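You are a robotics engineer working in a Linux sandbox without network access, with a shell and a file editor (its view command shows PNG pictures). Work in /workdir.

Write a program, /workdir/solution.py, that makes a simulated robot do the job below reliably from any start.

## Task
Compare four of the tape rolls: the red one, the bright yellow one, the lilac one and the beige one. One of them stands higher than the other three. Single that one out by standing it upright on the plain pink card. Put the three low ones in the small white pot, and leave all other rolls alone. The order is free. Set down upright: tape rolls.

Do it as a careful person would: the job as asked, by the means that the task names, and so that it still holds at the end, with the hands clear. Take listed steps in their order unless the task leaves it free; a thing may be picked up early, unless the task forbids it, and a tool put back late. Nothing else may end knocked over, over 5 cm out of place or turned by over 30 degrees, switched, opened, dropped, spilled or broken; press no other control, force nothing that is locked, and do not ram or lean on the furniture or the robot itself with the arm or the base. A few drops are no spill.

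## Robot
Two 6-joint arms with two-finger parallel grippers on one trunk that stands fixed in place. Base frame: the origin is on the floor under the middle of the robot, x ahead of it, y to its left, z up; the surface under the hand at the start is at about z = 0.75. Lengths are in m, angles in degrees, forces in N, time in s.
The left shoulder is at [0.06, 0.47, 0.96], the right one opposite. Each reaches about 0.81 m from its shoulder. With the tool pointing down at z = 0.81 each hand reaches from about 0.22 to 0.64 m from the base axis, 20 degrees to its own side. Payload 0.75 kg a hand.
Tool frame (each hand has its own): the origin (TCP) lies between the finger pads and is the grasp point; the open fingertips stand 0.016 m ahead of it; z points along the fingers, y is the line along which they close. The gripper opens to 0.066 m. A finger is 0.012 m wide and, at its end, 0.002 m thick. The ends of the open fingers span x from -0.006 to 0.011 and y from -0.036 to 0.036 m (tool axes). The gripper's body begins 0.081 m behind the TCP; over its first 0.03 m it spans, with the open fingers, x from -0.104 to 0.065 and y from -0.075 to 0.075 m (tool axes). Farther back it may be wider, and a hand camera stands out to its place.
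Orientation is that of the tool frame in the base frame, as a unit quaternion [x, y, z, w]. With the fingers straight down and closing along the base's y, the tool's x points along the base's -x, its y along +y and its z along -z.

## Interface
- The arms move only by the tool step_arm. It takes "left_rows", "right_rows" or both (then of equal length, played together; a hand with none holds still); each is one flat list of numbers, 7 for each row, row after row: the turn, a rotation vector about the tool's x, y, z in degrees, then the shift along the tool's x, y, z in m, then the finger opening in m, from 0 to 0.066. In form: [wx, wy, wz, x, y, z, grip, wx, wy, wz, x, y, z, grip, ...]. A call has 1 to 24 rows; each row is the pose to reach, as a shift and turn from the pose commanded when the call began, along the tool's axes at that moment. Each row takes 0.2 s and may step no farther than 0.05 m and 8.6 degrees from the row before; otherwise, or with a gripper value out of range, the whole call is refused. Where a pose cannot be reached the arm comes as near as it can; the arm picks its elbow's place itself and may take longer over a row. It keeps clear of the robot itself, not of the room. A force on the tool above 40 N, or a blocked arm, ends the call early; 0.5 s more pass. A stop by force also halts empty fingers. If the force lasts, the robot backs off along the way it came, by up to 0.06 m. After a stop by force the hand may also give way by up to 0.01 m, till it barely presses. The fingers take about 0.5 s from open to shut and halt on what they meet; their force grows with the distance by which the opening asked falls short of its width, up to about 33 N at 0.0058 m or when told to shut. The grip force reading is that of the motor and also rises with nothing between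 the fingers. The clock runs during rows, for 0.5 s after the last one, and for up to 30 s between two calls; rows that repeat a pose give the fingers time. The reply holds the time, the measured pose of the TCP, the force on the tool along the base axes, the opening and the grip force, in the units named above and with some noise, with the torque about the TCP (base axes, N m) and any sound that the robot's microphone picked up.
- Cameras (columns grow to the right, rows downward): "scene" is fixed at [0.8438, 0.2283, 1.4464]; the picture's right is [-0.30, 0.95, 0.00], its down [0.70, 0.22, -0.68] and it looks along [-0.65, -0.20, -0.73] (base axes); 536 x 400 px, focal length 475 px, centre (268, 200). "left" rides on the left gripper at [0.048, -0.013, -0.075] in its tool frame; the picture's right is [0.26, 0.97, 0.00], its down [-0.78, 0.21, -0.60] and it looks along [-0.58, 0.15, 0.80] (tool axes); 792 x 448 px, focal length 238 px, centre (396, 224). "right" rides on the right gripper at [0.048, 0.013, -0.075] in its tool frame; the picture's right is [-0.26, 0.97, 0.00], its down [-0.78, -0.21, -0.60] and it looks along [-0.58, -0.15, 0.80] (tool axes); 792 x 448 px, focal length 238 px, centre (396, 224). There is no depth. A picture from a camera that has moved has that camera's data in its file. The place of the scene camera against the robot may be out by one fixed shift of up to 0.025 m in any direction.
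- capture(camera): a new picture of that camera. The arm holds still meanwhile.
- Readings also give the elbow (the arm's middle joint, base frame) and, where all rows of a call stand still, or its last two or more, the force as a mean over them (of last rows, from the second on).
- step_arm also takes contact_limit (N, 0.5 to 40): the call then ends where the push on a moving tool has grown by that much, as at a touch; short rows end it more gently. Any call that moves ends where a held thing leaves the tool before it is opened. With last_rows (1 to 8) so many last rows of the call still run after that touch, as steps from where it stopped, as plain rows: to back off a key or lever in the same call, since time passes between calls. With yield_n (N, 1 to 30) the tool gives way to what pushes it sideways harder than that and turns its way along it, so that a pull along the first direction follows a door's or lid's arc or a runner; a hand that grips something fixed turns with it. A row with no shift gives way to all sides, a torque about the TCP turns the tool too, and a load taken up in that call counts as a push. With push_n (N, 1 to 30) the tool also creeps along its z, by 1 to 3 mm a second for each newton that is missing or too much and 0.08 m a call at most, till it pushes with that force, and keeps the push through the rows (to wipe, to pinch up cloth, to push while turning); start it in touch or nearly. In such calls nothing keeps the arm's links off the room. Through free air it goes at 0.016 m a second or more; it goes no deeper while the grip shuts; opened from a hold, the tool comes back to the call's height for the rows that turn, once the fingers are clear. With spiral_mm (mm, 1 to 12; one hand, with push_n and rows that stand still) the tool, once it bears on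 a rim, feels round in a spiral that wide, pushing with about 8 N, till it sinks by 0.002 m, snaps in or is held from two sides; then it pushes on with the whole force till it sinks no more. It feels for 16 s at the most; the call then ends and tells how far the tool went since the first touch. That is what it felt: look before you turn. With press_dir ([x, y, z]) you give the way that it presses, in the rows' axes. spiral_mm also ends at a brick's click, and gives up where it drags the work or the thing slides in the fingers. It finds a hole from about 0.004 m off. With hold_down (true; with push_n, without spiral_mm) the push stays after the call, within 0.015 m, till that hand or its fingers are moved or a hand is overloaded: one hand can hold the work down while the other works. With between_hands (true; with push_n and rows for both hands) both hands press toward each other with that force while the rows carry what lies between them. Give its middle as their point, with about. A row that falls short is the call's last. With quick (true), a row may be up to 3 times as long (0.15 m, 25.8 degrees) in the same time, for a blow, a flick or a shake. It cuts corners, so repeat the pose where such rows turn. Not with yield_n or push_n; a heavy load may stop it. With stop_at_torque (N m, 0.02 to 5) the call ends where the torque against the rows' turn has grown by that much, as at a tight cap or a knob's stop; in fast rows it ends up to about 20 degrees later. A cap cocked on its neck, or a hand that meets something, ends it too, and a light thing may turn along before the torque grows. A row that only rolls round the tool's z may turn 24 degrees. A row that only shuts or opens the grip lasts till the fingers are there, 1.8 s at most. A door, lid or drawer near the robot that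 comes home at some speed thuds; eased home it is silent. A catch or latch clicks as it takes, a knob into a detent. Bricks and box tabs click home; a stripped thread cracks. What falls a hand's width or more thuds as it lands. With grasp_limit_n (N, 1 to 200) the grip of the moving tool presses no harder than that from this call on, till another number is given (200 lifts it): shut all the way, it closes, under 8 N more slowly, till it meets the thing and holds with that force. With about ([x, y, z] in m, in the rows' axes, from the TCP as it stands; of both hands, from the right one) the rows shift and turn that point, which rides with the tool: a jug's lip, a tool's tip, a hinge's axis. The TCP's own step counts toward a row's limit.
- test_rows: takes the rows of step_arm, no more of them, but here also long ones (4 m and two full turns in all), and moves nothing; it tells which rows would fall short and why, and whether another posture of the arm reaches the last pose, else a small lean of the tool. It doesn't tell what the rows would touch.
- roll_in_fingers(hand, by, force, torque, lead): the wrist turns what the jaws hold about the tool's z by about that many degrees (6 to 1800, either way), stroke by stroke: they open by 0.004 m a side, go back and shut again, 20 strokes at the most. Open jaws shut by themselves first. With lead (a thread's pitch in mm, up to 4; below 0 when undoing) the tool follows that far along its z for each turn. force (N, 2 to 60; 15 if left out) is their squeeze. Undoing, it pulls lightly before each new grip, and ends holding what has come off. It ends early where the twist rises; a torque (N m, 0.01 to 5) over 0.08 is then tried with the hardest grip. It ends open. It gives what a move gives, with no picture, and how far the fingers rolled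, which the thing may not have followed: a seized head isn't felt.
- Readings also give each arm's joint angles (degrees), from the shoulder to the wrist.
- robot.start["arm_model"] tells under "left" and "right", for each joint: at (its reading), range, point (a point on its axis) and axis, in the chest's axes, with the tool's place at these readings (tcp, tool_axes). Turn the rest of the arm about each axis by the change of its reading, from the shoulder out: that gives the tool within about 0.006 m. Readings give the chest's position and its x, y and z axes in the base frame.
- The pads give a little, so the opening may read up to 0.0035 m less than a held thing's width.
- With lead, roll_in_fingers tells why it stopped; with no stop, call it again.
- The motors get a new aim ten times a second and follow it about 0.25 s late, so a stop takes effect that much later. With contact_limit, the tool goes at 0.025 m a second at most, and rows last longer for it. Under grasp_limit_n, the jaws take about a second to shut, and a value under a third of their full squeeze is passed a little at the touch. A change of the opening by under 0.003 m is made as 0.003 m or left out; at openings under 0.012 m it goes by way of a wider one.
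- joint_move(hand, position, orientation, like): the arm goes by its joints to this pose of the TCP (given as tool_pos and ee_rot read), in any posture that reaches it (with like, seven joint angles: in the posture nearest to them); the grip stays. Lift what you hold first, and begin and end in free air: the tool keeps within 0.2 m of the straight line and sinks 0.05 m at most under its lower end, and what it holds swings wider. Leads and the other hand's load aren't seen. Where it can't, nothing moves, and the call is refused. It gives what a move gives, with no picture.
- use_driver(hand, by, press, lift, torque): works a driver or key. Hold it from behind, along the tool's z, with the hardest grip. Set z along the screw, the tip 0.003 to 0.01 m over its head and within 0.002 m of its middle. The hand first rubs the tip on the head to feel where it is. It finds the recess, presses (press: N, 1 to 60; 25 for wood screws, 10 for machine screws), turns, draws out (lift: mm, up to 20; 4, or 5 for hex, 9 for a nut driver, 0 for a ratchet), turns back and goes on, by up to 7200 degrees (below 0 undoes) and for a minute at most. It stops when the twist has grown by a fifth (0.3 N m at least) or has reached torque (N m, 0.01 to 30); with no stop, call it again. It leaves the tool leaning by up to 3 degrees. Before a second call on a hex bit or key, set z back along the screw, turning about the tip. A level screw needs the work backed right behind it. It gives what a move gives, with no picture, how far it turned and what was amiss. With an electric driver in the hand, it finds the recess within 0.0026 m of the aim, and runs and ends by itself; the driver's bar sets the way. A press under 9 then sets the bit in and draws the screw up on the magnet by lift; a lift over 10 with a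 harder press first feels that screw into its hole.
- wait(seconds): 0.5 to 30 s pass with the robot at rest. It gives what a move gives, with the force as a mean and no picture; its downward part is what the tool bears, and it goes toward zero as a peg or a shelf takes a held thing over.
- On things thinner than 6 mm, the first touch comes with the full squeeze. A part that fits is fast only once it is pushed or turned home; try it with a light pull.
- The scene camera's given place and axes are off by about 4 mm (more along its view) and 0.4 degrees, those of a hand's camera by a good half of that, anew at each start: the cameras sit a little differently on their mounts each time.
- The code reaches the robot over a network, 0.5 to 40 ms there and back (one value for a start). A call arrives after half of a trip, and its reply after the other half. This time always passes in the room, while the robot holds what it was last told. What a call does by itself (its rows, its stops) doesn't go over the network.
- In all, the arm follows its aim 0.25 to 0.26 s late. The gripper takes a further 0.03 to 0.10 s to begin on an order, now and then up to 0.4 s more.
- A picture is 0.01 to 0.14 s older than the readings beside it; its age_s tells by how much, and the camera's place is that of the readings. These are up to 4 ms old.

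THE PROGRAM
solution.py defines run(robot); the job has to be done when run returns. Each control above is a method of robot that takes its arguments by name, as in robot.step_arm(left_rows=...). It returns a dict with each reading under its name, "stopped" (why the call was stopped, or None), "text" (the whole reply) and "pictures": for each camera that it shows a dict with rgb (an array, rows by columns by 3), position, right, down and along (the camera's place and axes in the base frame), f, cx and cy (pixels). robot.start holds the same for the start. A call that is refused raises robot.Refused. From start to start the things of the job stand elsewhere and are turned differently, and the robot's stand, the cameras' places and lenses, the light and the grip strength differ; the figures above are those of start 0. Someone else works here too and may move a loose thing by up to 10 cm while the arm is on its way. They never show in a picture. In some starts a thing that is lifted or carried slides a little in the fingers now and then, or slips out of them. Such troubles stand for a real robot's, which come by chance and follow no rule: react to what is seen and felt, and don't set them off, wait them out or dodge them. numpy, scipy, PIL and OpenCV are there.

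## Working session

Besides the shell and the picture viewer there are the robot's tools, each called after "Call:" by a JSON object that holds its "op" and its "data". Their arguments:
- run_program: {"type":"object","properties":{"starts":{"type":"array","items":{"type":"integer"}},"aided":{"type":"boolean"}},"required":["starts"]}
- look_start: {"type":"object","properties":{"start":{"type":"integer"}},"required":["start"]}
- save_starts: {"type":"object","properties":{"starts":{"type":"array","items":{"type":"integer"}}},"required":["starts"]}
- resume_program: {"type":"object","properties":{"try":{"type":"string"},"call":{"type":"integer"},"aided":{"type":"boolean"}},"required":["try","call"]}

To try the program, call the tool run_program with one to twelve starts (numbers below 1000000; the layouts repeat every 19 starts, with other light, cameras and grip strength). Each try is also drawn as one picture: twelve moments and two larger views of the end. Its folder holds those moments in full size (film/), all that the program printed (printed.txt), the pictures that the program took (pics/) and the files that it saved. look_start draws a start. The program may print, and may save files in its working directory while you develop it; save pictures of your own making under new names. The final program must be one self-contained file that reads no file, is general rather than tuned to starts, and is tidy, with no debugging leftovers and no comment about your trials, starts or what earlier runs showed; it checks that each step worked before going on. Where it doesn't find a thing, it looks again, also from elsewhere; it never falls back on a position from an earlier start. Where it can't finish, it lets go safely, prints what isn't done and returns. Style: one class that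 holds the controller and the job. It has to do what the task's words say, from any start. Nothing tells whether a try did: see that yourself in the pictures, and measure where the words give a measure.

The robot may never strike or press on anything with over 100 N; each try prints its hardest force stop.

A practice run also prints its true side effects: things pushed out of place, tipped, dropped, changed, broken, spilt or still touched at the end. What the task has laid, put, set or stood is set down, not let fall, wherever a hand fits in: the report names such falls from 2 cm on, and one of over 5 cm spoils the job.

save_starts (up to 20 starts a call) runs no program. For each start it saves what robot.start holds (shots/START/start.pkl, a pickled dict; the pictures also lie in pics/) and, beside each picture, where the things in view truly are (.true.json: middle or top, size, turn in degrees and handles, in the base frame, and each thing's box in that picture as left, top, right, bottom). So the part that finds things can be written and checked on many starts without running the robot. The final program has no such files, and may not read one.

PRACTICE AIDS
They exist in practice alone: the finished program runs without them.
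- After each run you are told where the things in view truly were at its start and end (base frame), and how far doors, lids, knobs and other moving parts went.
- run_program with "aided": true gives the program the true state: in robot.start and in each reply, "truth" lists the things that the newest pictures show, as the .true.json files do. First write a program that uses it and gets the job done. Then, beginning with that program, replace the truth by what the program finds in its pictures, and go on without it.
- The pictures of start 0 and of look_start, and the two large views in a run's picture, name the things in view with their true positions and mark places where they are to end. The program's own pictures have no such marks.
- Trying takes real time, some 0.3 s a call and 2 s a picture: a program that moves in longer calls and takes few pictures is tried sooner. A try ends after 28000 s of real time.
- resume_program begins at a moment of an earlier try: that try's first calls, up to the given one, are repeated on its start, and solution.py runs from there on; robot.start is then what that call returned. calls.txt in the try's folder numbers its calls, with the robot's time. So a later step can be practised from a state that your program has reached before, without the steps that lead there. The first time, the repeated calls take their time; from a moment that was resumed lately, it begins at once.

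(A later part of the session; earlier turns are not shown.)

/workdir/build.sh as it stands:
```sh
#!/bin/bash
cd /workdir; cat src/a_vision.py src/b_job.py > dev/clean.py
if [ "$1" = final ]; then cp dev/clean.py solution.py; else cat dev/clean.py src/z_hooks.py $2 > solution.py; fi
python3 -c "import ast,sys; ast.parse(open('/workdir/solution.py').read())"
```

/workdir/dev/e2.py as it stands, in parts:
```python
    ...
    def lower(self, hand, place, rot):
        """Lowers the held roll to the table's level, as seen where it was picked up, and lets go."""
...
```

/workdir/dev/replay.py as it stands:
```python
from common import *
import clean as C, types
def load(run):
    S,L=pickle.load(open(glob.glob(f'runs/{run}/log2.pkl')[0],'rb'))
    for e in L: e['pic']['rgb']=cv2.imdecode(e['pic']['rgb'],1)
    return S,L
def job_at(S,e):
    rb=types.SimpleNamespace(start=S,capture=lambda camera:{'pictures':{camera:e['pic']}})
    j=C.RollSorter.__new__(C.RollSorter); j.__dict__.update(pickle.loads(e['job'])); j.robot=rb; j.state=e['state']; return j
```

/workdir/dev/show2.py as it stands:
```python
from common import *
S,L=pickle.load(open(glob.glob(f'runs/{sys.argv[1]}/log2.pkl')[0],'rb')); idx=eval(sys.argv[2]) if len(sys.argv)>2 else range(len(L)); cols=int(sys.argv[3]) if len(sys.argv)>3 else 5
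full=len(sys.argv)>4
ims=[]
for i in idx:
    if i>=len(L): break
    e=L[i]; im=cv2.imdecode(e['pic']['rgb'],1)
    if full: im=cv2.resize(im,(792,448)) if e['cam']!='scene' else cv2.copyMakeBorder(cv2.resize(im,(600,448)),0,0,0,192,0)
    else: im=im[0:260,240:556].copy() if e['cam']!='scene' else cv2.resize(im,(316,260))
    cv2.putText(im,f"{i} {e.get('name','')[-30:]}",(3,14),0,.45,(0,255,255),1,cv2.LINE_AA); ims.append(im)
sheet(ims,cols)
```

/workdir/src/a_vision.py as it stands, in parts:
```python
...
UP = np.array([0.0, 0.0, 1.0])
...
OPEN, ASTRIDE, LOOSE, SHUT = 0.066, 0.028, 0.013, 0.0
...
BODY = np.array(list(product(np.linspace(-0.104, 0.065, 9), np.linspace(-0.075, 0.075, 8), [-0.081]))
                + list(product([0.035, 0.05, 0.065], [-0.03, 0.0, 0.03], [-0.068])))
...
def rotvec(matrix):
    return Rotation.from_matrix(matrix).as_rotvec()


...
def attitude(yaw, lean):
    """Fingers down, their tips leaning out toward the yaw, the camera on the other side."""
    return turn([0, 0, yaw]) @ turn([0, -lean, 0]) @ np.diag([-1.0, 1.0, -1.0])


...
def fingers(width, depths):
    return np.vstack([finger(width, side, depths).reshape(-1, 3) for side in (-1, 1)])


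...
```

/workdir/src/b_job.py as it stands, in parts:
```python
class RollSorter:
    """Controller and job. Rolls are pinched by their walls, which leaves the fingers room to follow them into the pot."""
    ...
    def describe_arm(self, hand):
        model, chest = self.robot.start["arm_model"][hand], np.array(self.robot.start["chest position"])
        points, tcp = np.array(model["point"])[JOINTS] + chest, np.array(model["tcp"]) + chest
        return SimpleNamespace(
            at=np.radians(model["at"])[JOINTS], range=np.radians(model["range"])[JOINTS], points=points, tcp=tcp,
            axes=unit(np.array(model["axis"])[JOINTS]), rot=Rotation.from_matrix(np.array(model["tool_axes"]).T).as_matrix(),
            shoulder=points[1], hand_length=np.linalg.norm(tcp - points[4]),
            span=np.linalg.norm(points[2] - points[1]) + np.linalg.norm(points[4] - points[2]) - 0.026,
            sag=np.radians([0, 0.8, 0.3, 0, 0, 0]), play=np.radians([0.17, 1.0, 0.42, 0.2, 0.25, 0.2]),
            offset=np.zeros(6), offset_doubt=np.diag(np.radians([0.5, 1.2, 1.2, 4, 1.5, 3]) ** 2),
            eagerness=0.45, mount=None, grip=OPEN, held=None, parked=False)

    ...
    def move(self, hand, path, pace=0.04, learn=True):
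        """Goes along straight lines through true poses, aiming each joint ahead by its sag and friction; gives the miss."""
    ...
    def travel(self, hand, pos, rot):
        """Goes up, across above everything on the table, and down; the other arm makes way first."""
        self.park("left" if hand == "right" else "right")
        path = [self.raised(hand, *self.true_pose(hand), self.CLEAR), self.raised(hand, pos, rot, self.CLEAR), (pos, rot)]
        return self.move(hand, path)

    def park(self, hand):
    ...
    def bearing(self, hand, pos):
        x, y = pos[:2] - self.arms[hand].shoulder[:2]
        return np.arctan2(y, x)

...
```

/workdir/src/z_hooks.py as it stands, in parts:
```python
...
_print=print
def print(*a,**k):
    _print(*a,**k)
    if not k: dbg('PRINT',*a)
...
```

```bash
cd /workdir; sed -n '/BRING beige/,$p' runs/015_start10/dbg.txt | sed 's/  */ /g;s/\[ /[/g' | cut -c1-220 | head -50; echo; sed -n '/BRING yellow/,/BRING lilac/p' runs/015_start3/dbg.txt | sed 's/  */ /g;s/\[ /[/g' | cut -c1-200 | head -50
```

```text
=== BRING beige card
PLAN beige left lean 4 side 1.0 card [0.414 0.176 0.75 ] cpu 0.02
right t 112.5 goal [0.3734 -0.0506 0.9676] err [0.2 1.3 0.3] [0.2 -0.4 -0. ] F [12.9, 18.1, 1.6] w 0.0661 elb 68.7 T beige [0.226, 0.055, 0.772] tilt 0 z [0.75, 0.795] 
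left t 117.7 goal [0.2155 0.0673 0.8959] err [0.2 -0.2 1.6] [-0.2 0.1 -0.1] F [-5.1, 12.9, 1.0] w 0.0655 elb 98.4 T beige [0.226, 0.055, 0.772] tilt 0 z [0.75, 0.795] 
 PIC 37 left call 104
 find beige [0.2254 0.0524 0.7971] h 0.0443 match 0.99 seen 1.00 col 1.00 dT [-0.6 -2.6 2.1] skew [0.4 -0.8 -0.6] cpu 0.06
left t 119.4 goal [0.2099 0.0438 0.843 ] err [1.2 -0.9 7.9] [0.3 0. 0.3] F [-1.4, 4.5, 4.5] w 0.0275 elb 95.5 T beige [0.226, 0.055, 0.772] tilt 0 z [0.75, 0.795] 
 PIC 38 left call 106
 find beige [0.2244 0.0525 0.7957] h 0.0443 match 0.99 seen 0.97 col 1.00 dT [-1.6 -2.5 0.7] skew [0.4 -0.7 -0.7] cpu 0.09
left t 121.0 goal [0.2089 0.0439 0.8216] err [0.4 -0.9 4.8] [0.4 0.1 -0.1] F [1.2, -2.0, 5.3] w 0.0275 elb 96.8 T beige [0.226, 0.055, 0.772] tilt 0 z [0.75, 0.795] 
 PIC 39 left call 108
 find beige [0.2244 0.0532 0.7971] h 0.0443 match 0.99 seen 0.81 col 1.00 dT [-1.6 -1.8 2.1] skew [0.4 -0.7 -0.7] cpu 0.04
left t 122.0 goal [0.2089 0.0447 0.797 ] err [-0.2 -0.4 27.2] [0.4 0.1 -0.1] F [1.3, -2.5, 5.5] w 0.0275 elb 97.3 T beige [0.226, 0.055, 0.772] tilt 0 z [0.75, 0.795] 
PRINT Trouble with the beige roll: the fingertips did not pass the top of the beige roll.
GRIP left 0.041 -> 0.0403 t 123.4 T beige [0.226, 0.055, 0.772] tilt 0 z [0.75, 0.795] T pot [0.397, 0.004, 0.785] tilt 0 z [0.75, 0.82]
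left t 124.8 goal [0.2087 0.0443 0.8659] err [1.2 -5.3 32.9] [-0. -0.1 0.2] F [0.9, -2.3, -9.4] w 0.0405 elb 91.1 T beige [0.226, 0.055, 0.772] tilt 0 z [0.75, 0.795] 
left t 127.9 goal [0.4086 0.1805 0.8959] err [2.2 -1.2 26.8] [0.7 0.4 -0.1] F [-11.8, 9.6, -1.3] w 0.0655 elb 88.7 T beige [0.226, 0.055, 0.772] tilt 0 z [0.75, 0.795] 
 PIC 40 left call 113
 find card [0.416 0.178 0.75 ] h 0.0000 match 0.99 seen 1.00 col 1.00 dT [1. -1. 0.] skew [0.8 -0.5 -0.5] cpu 0.04
left t 130.8 goal [0.223 0.0566 0.8959] err [-0.8 -0.8 21.7] [1.1 0.6 0.1] F [-5.4, 13.4, 0.9] w 0.0655 elb 91.7 T beige [0.226, 0.055, 0.772] tilt 0 z [0.75, 0.795] 
 PIC 41 left call 115
 find beige [0.2252 0.052 0.7967] h 0.0443 match 0.98 seen 1.00 col 1.00 dT [-0.8 -3. 1.7] skew [0.4 -0.8 -0.6] cpu 0.09
PLAN beige left lean 4 side 1.0 card [0.416 0.178 0.75 ] cpu 0.03
left t 132.2 goal [0.2238 0.0555 0.8959] err [-0.7 -0.4 18.6] [1.1 0.5 0. ] F [-1.6, 2.2, 4.1] w 0.0655 elb 91.7 T beige [0.226, 0.055, 0.772] tilt 0 z [0.75, 0.795] 
 PIC 42 left call 117
 find beige [0.2251 0.052 0.7968] h 0.0443 match 0.98 seen 1.00 col 1.00 dT [-0.9 -3. 1.8] skew [0.3 -0.8 -0.6] cpu 0.05
left t 133.9 goal [0.2096 0.0434 0.8426] err [-0.6 3.1 14.8] [1.6 0.4 0. ] F [2.0, -1.7, 5.9] w 0.0275 elb 94.8 T beige [0.226, 0.055, 0.772] tilt 0 z [0.75, 0.795] 
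 PIC 43 left call 119
 find beige [0.2245 0.053 0.7952] h 0.0443 match 0.99 seen 0.96 col 1.00 dT [-1.5 -2. 0.2] skew [0.3 -0.7 -0.7] cpu 0.08
left t 135.7 goal [0.209 0.0445 0.821 ] err [-2.1 5.7 10.4] [1.8 0.6 -0. ] F [-0.5, -1.8, 6.9] w 0.0275 elb 97.2 T beige [0.226, 0.055, 0.772] tilt 0 z [0.75, 0.795] 
 PIC 44 left call 121
 find beige [0.2241 0.053 0.7969] h 0.0443 match 0.96 seen 0.79 col 1.00 dT [-1.9 -2. 1.9] skew [0.3 -0.7 -0.8] cpu 0.04
left t 136.9 goal [0.2087 0.0444 0.7968] err [-3.6 11.2 31.1] [3.3 1.2 0.1] F [1.0, -2.5, 6.8] w 0.0275 elb 97.4 T beige [0.226, 0.055, 0.772] tilt 0 z [0.75, 0.795] 
PRINT Trouble with the beige roll: the fingertips did not pass the top of the beige roll.
GRIP left 0.041 -> 0.0403 t 137.9 T beige [0.226, 0.055, 0.772] tilt 0 z [0.75, 0.795] T pot [0.397, 0.004, 0.785] tilt 0 z [0.75, 0.82]
left t 139.2 goal [0.2062 0.0557 0.8657] err [-1.4 0.5 40.6] [2.6 1. 0.1] F [1.0, -0.8, -8.6] w 0.0405 elb 89.6 T beige [0.226, 0.055, 0.772] tilt 0 z [0.75, 0.795] 
left t 142.4 goal [0.4106 0.1824 0.8959] err [-2.8 2.3 30.7] [2.7 1.7 0.1] F [-8.0, 5.5, 1.3] w 0.0655 elb 87.5 T beige [0.226, 0.055, 0.772] tilt 0 z [0.75, 0.795] 
 PIC 45 left call 126
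 find card [0.416 0.178 0.75 ] h 0.0000 match 0.99 seen 1.00 col 1.00 dT [1. -1. 0.] skew [0.7 -0.5 -0.6] cpu 0.03
left t 145.5 goal [0.2228 0.0564 0.8959] err [-0.8 4.1 25.4] [3.7 1.5 0.3] F [-3.6, 11.7, 1.6] w 0.0655 elb 89.9 T beige [0.226, 0.055, 0.772] tilt 0 z [0.75, 0.795] 
 PIC 46 left call 128
 find beige [0.2252 0.0517 0.7967] h 0.0443 match 0.99 seen 1.00 col 1.00 dT [-0.8 -3.3 1.7] skew [0.3 -0.8 -0.7] cpu 0.12
PLAN beige left lean 4 side 1.0 card [0.416 0.178 0.75 ] cpu 0.02
left t 146.8 goal [0.2238 0.0552 0.8959] err [-1.6 3.6 24. ] [3. 1.2 0. ] F [0.8, -1.8, 5.8] w 0.0655 elb 90.2 T beige [0.226, 0.055, 0.772] tilt 0 z [0.75, 0.795] 
 PIC 47 left call 130
 find beige [0.2253 0.0519 0.7965] h 0.0443 match 0.95 seen 1.00 col 1.00 dT [-0.7 -3.1 1.5] skew [0.3 -0.8 -0.7] cpu 0.08
left t 148.7 goal [0.2099 0.0434 0.8423] err [-4.3 9.3 24.1] [3.4 1.6 0.1] F [1.5, -1.7, 5.9] w 0.0275 elb 94.2 T beige [0.226, 0.055, 0.772] tilt 0 z [0.75, 0.795] 
 PIC 48 left call 132
 find beige [0.2244 0.0529 0.7954] h 0.0443 match 1.00 seen 0.91 col 1.00 dT [-1.6 -2.1 0.4] skew [0.2 -0.7 -0.8] cpu 0.07
left t 150.7 goal [0.2089 0.0444 0.8213] err [-5. 14.2 20.7] [3.6 1.2 -0.1] F [1.6, -2.5, 6.4] w 0.0275 elb 97.3 T beige [0.226, 0.055, 0.772] tilt 0 z [0.75, 0.795] 

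=== BRING yellow pot
PLAN yellow right lean 26 side -1.0 pot [0.5201 -0.0031 0.8194] cpu 0.03
right t 61.5 goal [0.3487 -0.1498 0.8959] err [-1.2 -0.4 1.6] [-0.4 0.3 -0.3] F [9.7, 12.9, -1.8] w 0.0659 elb 99.1 T yellow [0.343, -0.153, 0.757] tilt 0 z [0.75, 0.765] 
 PIC 17 right call 44
 find yellow [0.3451 -0.1427 0.76 ] h 0.0154 match 0.88 seen 1.00 col 1.00 dT [2.1 10.3 -5. ] skew [1.5 3.5 3. ] cpu 0.08
right t 64.1 goal [0.3314 -0.1309 0.8063] err [-0.5 -1.5 2.8] [0.1 -0. 0.2] F [0.3, 4.0, 5.4] w 0.0279 elb 122.2 T yellow [0.351, -0.174, 0.757] tilt 0 z [0.75, 0.765] 
 PIC 18 right call 46
 find yellow [0.3444 -0.1581 0.7648] h 0.0153 match 0.92 seen 1.00 col 1.00 dT [-11.6 29.9 -0.2] skew [-0.3 1.3 0.2] cpu 0.10
right t 66.6 goal [0.3404 -0.1625 0.8959] err [-0.5 0.3 -1. ] [-0.4 0.1 -0.4] F [-9.5, -10.2, -1.2] w 0.0659 elb 103.3 T yellow [0.364, -0.208, 0.757] tilt 0 z [0.75, 0.765] 
 PIC 19 right call 48
 find yellow [0.3667 -0.1984 0.7601] h 0.0154 match 0.88 seen 1.00 col 1.00 dT [2.7 9.6 -4.9] skew [1.3 3.6 2. ] cpu 0.08
right t 68.2 goal [0.362 -0.2026 0.8959] err [1.4 -0.5 1.8] [-0.2 -0.1 0. ] F [11.9, 11.1, -1.9] w 0.0659 elb 106.3 T yellow [0.364, -0.208, 0.757] tilt 0 z [0.75, 0.765] 
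 PIC 20 right call 50
 find yellow [0.3662 -0.1994 0.7603] h 0.0154 match 0.86 seen 1.00 col 1.00 dT [2.2 8.6 -4.7] skew [1.6 3.6 2. ] cpu 0.08
right t 70.7 goal [0.3542 -0.1859 0.8066] err [1.3 -0.9 1. ] [-0.4 -0. -0.2] F [1.6, 3.4, 6.2] w 0.0279 elb 127.6 T yellow [0.364, -0.208, 0.757] tilt 0 z [0.75, 0.765] 
 PIC 21 right call 52
 find yellow [0.3585 -0.1927 0.7653] h 0.0153 match 0.90 seen 1.00 col 1.00 dT [-5.5 15.3 0.3] skew [-0.4 1.6 -0.2] cpu 0.08
right t 72.0 goal [0.3465 -0.1791 0.7916] err [0.7 0.1 -0.5] [-0.1 0.2 -0.4] F [0.3, 1.6, 4.3] w 0.0279 elb 128.0 T yellow [0.364, -0.208, 0.757] tilt 0 z [0.75, 0.765] 
 PIC 22 right call 54
 find yellow [0.3575 -0.1912 0.7655] h 0.0153 match 0.85 seen 0.85 col 1.00 dT [-6.5 16.8 0.5] skew [-0.7 1.3 -0.3] cpu 0.06
right t 73.5 goal [0.3455 -0.1776 0.7714] err [-1.2 1.4 -0.1] [0.1 0.4 0.1] F [-1.0, 2.0, 1.8] w 0.0279 elb 127.9 T yellow [0.364, -0.208, 0.757] tilt 0 z [0.75, 0.765] 
GRIP right 0.0 -> 0.0086 t 74.5 T yellow [0.366, -0.205, 0.759] tilt 5 z [0.749, 0.77] T pot [0.521, -0.014, 0.785] tilt 0 z [0.75, 0.82]
right t 75.6 goal [0.3447 -0.1755 0.7932] err [-3. -1.8 -1.6] [-0.5 0.1 0.4] F [4.6, 0.5, -9.6] w 0.0082 elb 128.6 T yellow [0.361, -0.204, 0.778] tilt 9 z [0.766, 0.79] 
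 PIC 23 right call 58
 held [1. -17.9 6.5] axis [-7. -4.8] match 0.85 col 1.00 T yellow [0.361, -0.204, 0.778] tilt 9 z [0.766, 0.79]
right t 78.9 goal [0.5329 -0.0542 0.8958] err [-1.5 -1.7 -5.1] [-0.8 0.2 -0.4] F [-18.6, -16.1, -2.7] w 0.0078 elb 55.0 T yellow [0.547, -0.077, 0.879] tilt 12 z [0.866, 0.892] 
 PIC 24 right call 60
 held [1.3 -17.4 5.7] axis [-10.1 -6.9] match 0.85 col 1.00 T yellow [0.547, -0.077, 0.879] tilt 12 z [0.866, 0.892]
 find pot [0.5188 -0.0044 0.8219] h 0.0700 match 0.71 seen 1.00 col 1.00 dT [-2.2 9.6 1.9] skew [1.2 3. 2.9] cpu 0.16
PRINT Trouble with the yellow roll: the right hand no longer gets to the pot.
right t 80.3 goal [0.5343 -0.0527 0.8958] err [-0.4 -0.4 -4.2] [-0.7 0.6 -0.4] F [-20.3, -18.3, -2.3] w 0.0078 elb 48.7 T yellow [0.548, -0.074, 0.88] tilt 10 z [0.868, 0.892] 
 PIC 25 right call 62
 held [1.6 -17.7 5.1] axis [-8.7 -5.8] match 0.84 col 1.00 T yellow [0.548, -0.074, 0.88] tilt 10 z [0.868, 0.892]
 find pot [0.5192 -0.005 0.8213] h 0.0700 match 0.74 seen 1.00 col 1.00 dT [-1.8 9. 1.3] skew [1.3 3.1 3.2] cpu 0.13
right t 82.3 goal [0.4358 -0.0407 0.896 ] err [-1.6 -3.3 -9.1] [-2. 0.2 0.1] F [16.8, 19.9, -2.0] w 0.0078 elb 58.9 T yellow [0.448, -0.065, 0.877] tilt 4 z [0.867, 0.886] 
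 PIC 26 right call 64
 held [1.5 -17.6 5.8] axis [-0.3 3.7] match 0.84 col 1.00 T yellow [0.447, -0.065, 0.877] tilt 4 z [0.868, 0.886]
right t 84.6 goal [0.396 0.0112 0.8113] err [0.8 3.1 0.8] [0.1 0.1 -1.3] F [2.6, 3.7, 4.8] w 0.0078 elb 58.3 T yellow [0.412, -0.008, 0.801] tilt 1 z [0.793, 0.809] 
right t 85.8 goal [0.396 0.0112 0.7816] err [-0.7 1.4 1.6] [-0.1 0.1 -0.7] F [1.0, 1.6, 5.1] w 0.0078 elb 60.0 T yellow [0.411, -0.01, 0.773] tilt 1 z [0.765, 0.781] 
right t 87.2 goal [0.396 0.0112 0.7696] err [-1.7 -0.3 -0.7] [-0.2 0.3 0.1] F [-4.6, -6.1, 3.6] w 0.0078 elb 60.5 T yellow [0.41, -0.011, 0.759] tilt 1 z [0.75, 0.767] 
RELEASE T yellow [0.41, -0.011, 0.759] tilt 1 z [0.75, 0.767] 
GRIP right 0.022 -> 0.0217 t 88.2 T yellow [0.41, -0.011, 0.757] tilt 0 z [0.75, 0.765] T pot [0.521, -0.014, 0.785] tilt 0 z [0.75, 0.82]
right t 89.9 goal [0.3945 0.0105 0.866 ] err [-0.3 -0.7 -3. ] [-0.4 0.3 0.3] F [0.7, -0.7, -8.5] w 0.0217 elb 56.0 T yellow [0.41, -0.011, 0.757] tilt 0 z [0.75, 0.765] 
PLAN yellow right lean 26 side -1.0 pot [0.5192 -0.005 0.8213] cpu 0.04
right t 91.3 goal [0.4037 -0.0084 0.8959] err [-1.7 -1.5 -0.3] [-0.9 0.2 0.1] F [0.5, -0.2, -8.8] w 0.0659 elb 52.9 T yellow [0.41, -0.011, 0.757] tilt 0 z [0.75, 0.765] 
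 PIC 27 right call 71
 find yellow [0.4103 -0.0007 0.7596] h 0.0154 match 0.88 seen 1.00 col 1.00 dT [0.3 10.3 -5.4] skew [1.1 4.2 3.4] cpu 0.05
right t 93.8 goal [0.3958 0.0102 0.8059] err [0.9 -0.6 2.6] [-0.3 -0.1 -0.5] F [-0.9, 0.3, 4.3] w 0.0279 elb 81.5 T yellow [0.41, -0.011, 0.757] tilt 0 z [0.75, 0.765] 
 PIC 28 right call 73
 find yellow [0.4041 0.0026 0.7643] h 0.0153 match 0.91 seen 1.00 col 1.00 dT [-5.9 13.6 -0.7] skew [-0.2 2.5 1.1] cpu 0.06
```

```bash
cd /workdir; ls runs/015_start10 runs/015_start10/film; sed -n '103,112p' runs/015_start10/calls.txt | cut -c1-400; python3 dev/show2.py 015_start10 "[0,37,38,39]" 2 full
```

```text
runs/015_start10:
calls.txt
dbg.txt
film
film.png
log2.pkl
pics
printed.txt
solution.py

runs/015_start10/film:
00_0s.png
01_15s.png
02_32s.png
03_44s.png
04_61s.png
05_79s.png
06_97s.png
07_114s.png
08_136s.png
09_153s.png
10_181s.png
11_206s.png
103 117.7 s step_arm
104 117.8 s capture
105 119.4 s step_arm
106 119.5 s capture
107 121.0 s step_arm
108 121.0 s capture
109 122.0 s step_arm
110 123.4 s step_arm
111 124.8 s step_arm
112 127.9 s step_arm
```

View /workdir/runs/015_start10/film.png

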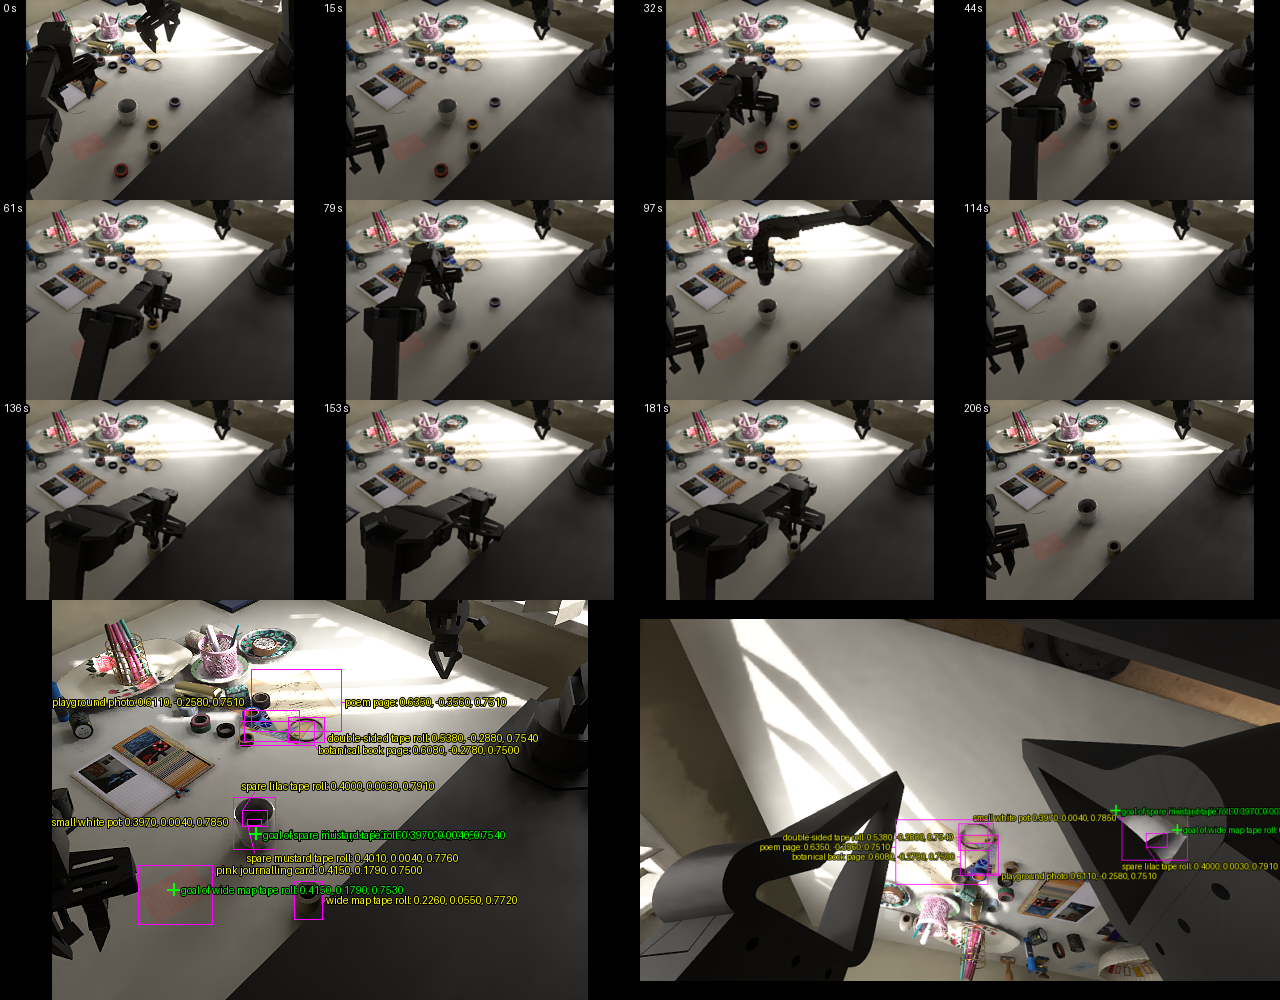

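```bash
cd /workdir; cat > dev/x_probe.py <<'E'

def rows_to(j,hand,poses):
    pos,rot=j.arms[hand].aim
    return [float(v) for p,r in poses for v in (*np.degrees(rotvec(rot.T@r)),*(rot.T@(p-pos)),ASTRIDE)]
def run(robot):
    robot.start.setdefault('arm_model',S0['arm_model'])
    j=RollSorter(robot); h='left'
    p,r=j.arms[h].aim; t=robot.wait(seconds=.5)['t']
    rep=robot.test_rows(left_rows=rows_to(j,h,[(p-.03*UP,r)])); _print({k:v for k,v in rep.items() if k!='truth'})
    rep=robot.test_rows(left_rows=rows_to(j,h,[(p+.03*UP,r)])); _print({k:v for k,v in rep.items() if k!='truth'})
    _print(robot.wait(seconds=.5)['t']-t)
    for y in (0.05,0.25):
      for lean in (4,16):
        for sw in (-45,0,45):
            o=''
            for x in np.arange(.19,.28,.01):
                g=np.array([x,y,.771]); R=attitude(j.bearing(h,g)+np.radians(sw),np.radians(lean))
                rep=robot.test_rows(left_rows=rows_to(j,h,[(g+.15*UP,R),(g,R)])); o+='x' if 'short' in rep['text'] and 'no row' not in rep['text'].lower() else '.'
            _print(y,lean,sw,o)
    _print(rep['text'])
E
python3 - <<'E'
import pickle
S,L=pickle.load(open('/workdir/runs/015_start10/log2.pkl','rb'))
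t=open('/workdir/dev/x_probe.py').read()
open('/workdir/dev/x_probe2.py','w').write('S0='+repr({'arm_model':S['arm_model']})+'\n'+t)
E
./build.sh dev dev/x_probe2.py
```

```text
(no output)
```

Call:
{"op": "resume_program", "data": {"try": "015_start10", "call": 107}}

```text
start 10: the program ran to its end; ended at 128 s after 124 calls; force stops 0; side effects: none; picture: runs/016_start10/film.png
truly, at the start (base frame, m): wide map tape roll middle [0.226, 0.055, 0.772], turned 94.0 degrees; pink journalling card middle [0.415, 0.179, 0.75], turned 167.0 degrees; spare red tape roll middle [0.26, 0.17, 0.757], turned 41.0 degrees; white cup top [0.397, 0.004, 0.754], turned 65.0 degrees; spare lilac tape roll middle [0.317, -0.167, 0.757], turned -112.0 degrees; spare mustard tape roll middle [0.31, -0.031, 0.757], turned -80.0 degrees; small white pot middle [0.397, 0.004, 0.785], turned 65.0 degrees; curl of backing paper middle [0.566, 0.112, 0.753], its own corners [[0.595, 0.122, 0.75], [0.547, 0.085, 0.75], [0.547, 0.085, 0.756], [0.595, 0.122, 0.756]], 77% lying open; black journal pen middle [0.497, 0.444, 0.755], turned -88.0 degrees; double-sided tape roll middle [0.538, -0.288, 0.754], turned 177.0 degrees; small kraft tape roll middle [0.61, -0.173, 0.756], turned -168.0 degrees; wide lime tape roll middle [0.681, 0.341, 0.766], turned 67.0 degrees; playground photo middle [0.611, -0.258, 0.751], its own corners [[0.549, -0.23, 0.751], [0.563, -0.306, 0.751], [0.673, -0.285, 0.751], [0.659, -0.21, 0.751]], 100% lying open; meadow sticker photo middle [0.566, 0.473, 0.751], turned -90.0 degrees; botanical book page middle [0.608, -0.278, 0.75], its own corners [[0.52, -0.24, 0.75], [0.555, -0.358, 0.75], [0.697, -0.316, 0.75], [0.662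, -0.198, 0.75]], 100% lying open; squared page middle [0.705, 0.079, 0.754], turned to 180.0 degrees (shut 0.0, open 180.0)
truly, at the end (base frame, m): wide map tape roll middle [0.226, 0.055, 0.772], turned 94.0 degrees; pink journalling card middle [0.415, 0.179, 0.75], turned 167.0 degrees; white cup top [0.397, 0.004, 0.754], turned 65.0 degrees; spare lilac tape roll middle [0.4, 0.003, 0.791], turned -89.0 degrees; small white pot middle [0.397, 0.004, 0.785], turned 65.0 degrees; double-sided tape roll middle [0.538, -0.288, 0.754], turned 177.0 degrees; curl of backing paper middle [0.566, 0.112, 0.753], its own corners [[0.595, 0.122, 0.75], [0.547, 0.085, 0.75], [0.547, 0.085, 0.756], [0.595, 0.122, 0.756]], 77% lying open; bead page marker middle [0.592, 0.029, 0.755], turned to 0.4 degrees (shut -100.0, open 100.0); bead page marker middle [0.593, 0.013, 0.755], turned to 0.4 degrees (shut -100.0, open 100.0); botanical book page middle [0.608, -0.278, 0.75], its own corners [[0.52, -0.24, 0.75], [0.555, -0.358, 0.75], [0.697, -0.316, 0.75], [0.662, -0.198, 0.75]], 100% lying open; playground photo middle [0.611, -0.258, 0.751], its own corners [[0.549, -0.23, 0.751], [0.563, -0.306, 0.751], [0.673, -0.285, 0.751], [0.659, -0.21, 0.751]], 100% lying open; poem page middle [0.635, -0.356, 0.751], its own corners [[0.583, -0.245, 0.751], [0.516, -0.385, 0.75], [0.687, -0.465, 0.763], [0.755, -0.328, 0.75]], 100% lying open
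truly, parts that move: squared page turns from 0 (shut) to 180 (open) degrees: 180 at the start, 180 to 180 on the way, 180 at the end; journal front cover turns from 0 (shut) to 180 (open) degrees: 180 at the start, 180 to 180 on the way, 180 at the end; checked page turns from 0 (shut) to 180 (open) degrees: -0 at the start, -0 to -0 on the way, -0 at the end; tea-stained page turns from 0 (shut) to 180 (open) degrees: -0 at the start, -0 to -0 on the way, -0 at the end; blue page turns from 0 (shut) to 180 (open) degrees: -0 at the start, -0 to -0 on the way, -0 at the end; bead page marker turns from -100 (shut) to 100 (open) degrees: 0.4 at the start, 0.4 to 0.4 on the way, 0.4 at the end; bead page marker turns from -100 (shut) to 100 (open) degrees: 0.4 at the start, 0.4 to 0.4 on the way, 0.4 at the end
{'stopped': None, 'text': "left hand would fall short: row 1 (row 1: the arm would meet the robot's body; short by 0.026 m and 0.0 degrees; no clear posture reaches the last pose from here; it does with the tool turned by [-11.0, 28.0, -2.0] degrees about the base axes)", 'left hand would fall short': "row 1 (row 1: the arm would meet the robot's body; short by 0.026 m and 0.0 degrees; no clear posture reaches the last pose from here; it does with the tool turned by [-11.0, 28.0, -2.0] degrees about the base axes)", 'pictures': {}}
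{'stopped': None, 'text': 'every row is in reach', 'every row is in reach': '', 'pictures': {}}
1.0999999999999943
0.05 4 -45 xxxx......
0.05 4 0 xxxx......
0.05 4 45 xxxx......
0.05 16 -45 xxxx......
0.05 16 0 xxxxx.....
0.05 16 45 xxxxxxxx..
0.25 4 -45 xxxx......
0.25 4 0 xxxx......
0.25 4 45 xxx.......
0.25 16 -45 xxxxxx....
0.25 16 0 xxxxxx....
0.25 16 45 xxxxxxxx..
every row is in reach
```

```bash
cd /workdir; cat > dev/x_probe.py <<'E'

def rows_to(j,hand,poses,w):
    pos,rot=j.arms[hand].aim
    return [float(v) for p,r in poses for v in (*np.degrees(rotvec(rot.T@r)),*(rot.T@(p-pos)),w)]
def run(robot):
    j=RollSorter(robot); out=[]
    for h in j.arms: j.park(h)
    cases=[('left',.05,z,4,0,.028) for z in (.771,.797,.81,.82,.83,.84,.86)]+[('left',.05,.771,4,0,.066),('left',.05,.771,4,0,.0)]
    cases+=[(h,s*y,z,lean,s*sw,.028) for h,s in(('left',1),('right',-1)) for y,z,lean,sw in((.05,.771,16,45),(.05,.771,16,-45),(.05,.771,26,0),(.25,.771,4,0),(.25,.771,16,0),(.33,.771,4,0),(.33,.771,16,0),(.33,.771,4,-45),(-.08,.797,12,0),(.2,.797,26,0))]
    for h,y,z,lean,sw,w in cases:
        lo,hi=.1,.36
        for _ in range(7):
            x=(lo+hi)/2; g=np.array([x,y,z]); R=attitude(j.bearing(h,np.array([.23,y]))+np.radians(sw),np.radians(lean))
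            t=robot.test_rows(**{h+'_rows':rows_to(j,h,[(g+.15*UP,R),(g,R)],w)})['text']
            if t.startswith('every'): hi=x
            else: lo=x; why=t
        out.append((h,hi,y,z,lean,sw,w,R,why))
    pickle.dump(out,open('probe.pkl','wb'))
    h='left'; g=np.array([.209,.044,.797]); R=attitude(j.bearing(h,g),.07)
    j.travel(h,g+.06*UP,R); j.move(h,[(g,R)],learn=False); _print(j.state['text'][:900]); _print(list(j.state))
E
./build.sh dev dev/x_probe.py
```

```text
(no output)
```

Call:
{"op": "run_program", "data": {"starts": [3], "aided": true}}

```text
start 3: the program ran to its end; ended at 15 s after 207 calls; force stops 0; side effects: none; picture: runs/017_start3/film.png
truly, at the start (base frame, m): wide map tape roll middle [0.329, 0.092, 0.772], turned 3.0 degrees; pink journalling card middle [0.54, 0.135, 0.75], turned 116.0 degrees; spare red tape roll middle [0.333, -0.001, 0.757], turned 133.0 degrees; white cup top [0.521, -0.014, 0.754], turned 160.0 degrees; spare lilac tape roll middle [0.425, -0.135, 0.757], turned -92.0 degrees; spare mustard tape roll middle [0.343, -0.153, 0.757], turned 132.0 degrees; small white pot middle [0.521, -0.014, 0.785], turned 160.0 degrees
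truly, at the end (base frame, m): wide map tape roll middle [0.329, 0.092, 0.772], turned 3.0 degrees; pink journalling card middle [0.54, 0.135, 0.75], turned 116.0 degrees; spare red tape roll middle [0.333, -0.001, 0.757], turned 133.0 degrees; white cup top [0.521, -0.014, 0.754], turned 160.0 degrees; spare lilac tape roll middle [0.425, -0.135, 0.757], turned -92.0 degrees; spare mustard tape roll middle [0.343, -0.153, 0.757], turned 132.0 degrees; small white pot middle [0.521, -0.014, 0.785], turned 160.0 degrees; double-sided tape roll middle [0.638, -0.338, 0.754], turned 177.0 degrees
t: 15.3
left_tool_pos: [0.2078, 0.0457, 0.8513]
left_ee_rot: [0.581, 0.813, -0.015, 0.025]
left_contact_force: [-0.2, 0.1, 5.1]
left_ft_torque: [0.44, 0.05, -0.06]
left_width: 0.0659
left_grip_force: 0.1
left_joint angles: [70.9, 25.1, 0.0, 96.2, -0.3, 55.5, 0.0]
left_elbow: [0.1189, 0.2992, 1.206]
left hand out of reach, approached as far as the arm can: row 1 (row 1: the arm would meet the robot's body; short by 0.015 m and 0.0 degrees)
right_tool_pos: [0.2694, -0.3596, 0.9953]
right_ee_rot: [-0.238, 0.971, -0.003, -0.01]
right_contact_force: [4.3, 3.7, -0.1]
right_ft_torque: [0.05, -0.06, 0.01]
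right_width: 0.0659
right_grip_force: 0.1
right_joint angles: [27.8, -20.9, 0.0, 123.8, -0.1, 78.4, 0.3]
right_elbow: [0.0141, -0.494, 1.261]
left joints allow a turn about the tool's z of: [10.0, -110.0]
chest position: [-0.0, 0.0003, 0.9599]
chest axes: [[1.0, 0.0, 0.0], [0.0, 1.0, 0.0], [0.0
['stopped', 'text', 't', 'left_tool_pos', 'left_ee_rot', 'left_contact_force', 'left_ft_torque', 'left_width', 'left_grip_force', 'left_joint angles', 'left_elbow', 'left hand out of reach, approached as far as the arm can', 'right_tool_pos', 'right_ee_rot', 'right_contact_force', 'right_ft_torque', 'right_width', 'right_grip_force', 'right_joint angles', 'right_elbow', "left joints allow a turn about the tool's z of", 'chest position', 'chest axes', 'truth', 'pictures']
```

```bash
cd /workdir; cat > dev/p1.py <<'E'
from replay import *
O=pickle.load(open('runs/017_start3/probe.pkl','rb'))
for h,x,y,z,lean,sw,w,R,why in O:
    g=np.array([x,y,z]); F=g+C.fingers(w,np.arange(0,.1,.002))@R.T; B=g+C.BODY@R.T
    o=[]
    for Z in(.82,.84,.86,.88):
        P=np.vstack([F,B]); P=P[P[:,2]<Z]; o.append('%.3f'%P[:,0].min() if len(P) else '  -  ')
    print(h[0],'x %.3f'%x,y,z,lean,sw,w,*o,'body minx %.3f minz %.3f'%(B[:,0].min(),B[:,2].min()),why[30:100])
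E
python3 dev/p1.py
```

```text
l x 0.246 0.05 0.771 4 0 0.028 0.197 0.192 0.150 0.150 body minx 0.150 minz 0.834 w 2 (row 2: the arm would meet the robot's body; short by 0.019 m and 
l x 0.240 0.05 0.797 4 0 0.028 0.203 0.192 0.190 0.144 body minx 0.144 minz 0.860 w 2 (row 2: the arm would meet the robot's body; short by 0.006 m and 
l x 0.234 0.05 0.81 4 0 0.028 0.203 0.193 0.185 0.180 body minx 0.138 minz 0.873 w 2 (row 2: the arm would meet the robot's body; short by 0.006 m and 
l x 0.230 0.05 0.82 4 0 0.028 0.204 0.194 0.184 0.180 body minx 0.134 minz 0.883 w 2 (row 2: the arm would meet the robot's body; short by 0.004 m and 
l x 0.224 0.05 0.83 4 0 0.028 0.204 0.193 0.183 0.175 body minx 0.128 minz 0.893 w 2 (row 2: the arm would meet the robot's body; short by 0.005 m and 
l x 0.218 0.05 0.84 4 0 0.028   -   0.192 0.182 0.171 body minx 0.122 minz 0.903 w 2 (row 2: the arm would meet the robot's body; short by 0.007 m and 
l x 0.102 0.05 0.86 4 0 0.028   -     -   0.076 0.066 body minx 0.006 minz 0.923 w 2 (row 2: the arm would meet the robot's body; short by 0.007 m and 
l x 0.246 0.05 0.771 4 0 0.066 0.180 0.178 0.150 0.150 body minx 0.150 minz 0.834 w 2 (row 2: the arm would meet the robot's body; short by 0.019 m and 
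l x 0.246 0.05 0.771 4 0 0.0 0.210 0.192 0.150 0.150 body minx 0.150 minz 0.834 w 2 (row 2: the arm would meet the robot's body; short by 0.019 m and 
l x 0.262 0.05 0.771 16 45 0.028 0.176 0.155 0.155 0.155 body minx 0.155 minz 0.818 w 2 (row 2: the arm would meet the robot's body; short by 0.004 m and 
l x 0.238 0.05 0.771 16 -45 0.028 0.195 0.194 0.170 0.139 body minx 0.139 minz 0.818 w 2 (row 2: the arm would meet the robot's body; short by 0.016 m and 
l x 0.265 0.05 0.771 26 0 0.028 0.160 0.160 0.160 0.160 body minx 0.160 minz 0.804 w 2 (row 2: the arm would meet the robot's body; short by 0.007 m and 
l x 0.246 0.25 0.771 4 0 0.028 0.197 0.180 0.144 0.144 body minx 0.144 minz 0.834 w 2 (row 2: the arm would meet the robot's body; short by 0.016 m and 
l x 0.250 0.25 0.771 16 0 0.028 0.177 0.139 0.139 0.139 body minx 0.139 minz 0.818 w 2 (row 2: the arm would meet the robot's body; short by 0.027 m and 
l x 0.240 0.33 0.771 4 0 0.028 0.194 0.167 0.138 0.138 body minx 0.138 minz 0.834 w 2 (row 2: the arm would meet the robot's body; short by 0.023 m and 
l x 0.258 0.33 0.771 16 0 0.028 0.177 0.145 0.145 0.145 body minx 0.145 minz 0.818 w 2 (row 2: the arm can't take that pose from this posture; short by 0
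l x 0.242 0.33 0.771 4 -45 0.028 0.197 0.197 0.161 0.161 body minx 0.161 minz 0.834 w 2 (row 2: the arm would meet the robot's body; short by 0.017 m and 
l x 0.244 -0.08 0.797 12 0 0.028 0.205 0.194 0.192 0.149 body minx 0.149 minz 0.850 w 2 (row 2: the arm would meet the robot's body; short by 0.004 m and 
l x 0.256 0.2 0.797 26 0 0.028 0.207 0.184 0.143 0.143 body minx 0.143 minz 0.830 w 2 (row 2: the arm can't take that pose from this posture; short by 0
r x 0.262 -0.05 0.771 16 -45 0.028 0.176 0.155 0.155 0.155 body minx 0.155 minz 0.818 ow 2 (row 2: the arm would meet the robot's body; short by 0.004 m and
r x 0.238 -0.05 0.771 16 45 0.028 0.195 0.194 0.170 0.139 body minx 0.139 minz 0.818 ow 2 (row 2: the arm would meet the robot's body; short by 0.016 m and
r x 0.265 -0.05 0.771 26 0 0.028 0.160 0.160 0.160 0.160 body minx 0.160 minz 0.804 ow 2 (row 2: the arm would meet the robot's body; short by 0.007 m and
r x 0.246 -0.25 0.771 4 0 0.028 0.197 0.180 0.144 0.144 body minx 0.144 minz 0.834 ow 2 (row 2: the arm would meet the robot's body; short by 0.016 m and
r x 0.250 -0.25 0.771 16 0 0.028 0.177 0.139 0.139 0.139 body minx 0.139 minz 0.818 ow 2 (row 2: the arm would meet the robot's body; short by 0.027 m and
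r x 0.240 -0.33 0.771 4 0 0.028 0.194 0.167 0.138 0.138 body minx 0.138 minz 0.834 ow 2 (row 2: the arm would meet the robot's body; short by 0.023 m and
r x 0.252 -0.33 0.771 16 0 0.028 0.171 0.139 0.139 0.139 body minx 0.139 minz 0.818 ow 2 (row 2: the arm can't take that pose from this posture; short by 
r x 0.242 -0.33 0.771 4 45 0.028 0.197 0.197 0.161 0.161 body minx 0.161 minz 0.834 ow 2 (row 2: the arm would meet the robot's body; short by 0.017 m and
r x 0.244 0.08 0.797 12 0 0.028 0.205 0.194 0.192 0.149 body minx 0.149 minz 0.850 ow 2 (row 2: the arm would meet the robot's body; short by 0.004 m and
r x 0.258 -0.2 0.797 26 0 0.028 0.209 0.186 0.145 0.145 body minx 0.145 minz 0.830 ow 2 (row 2: the arm can't take that pose from this posture; short by 
```

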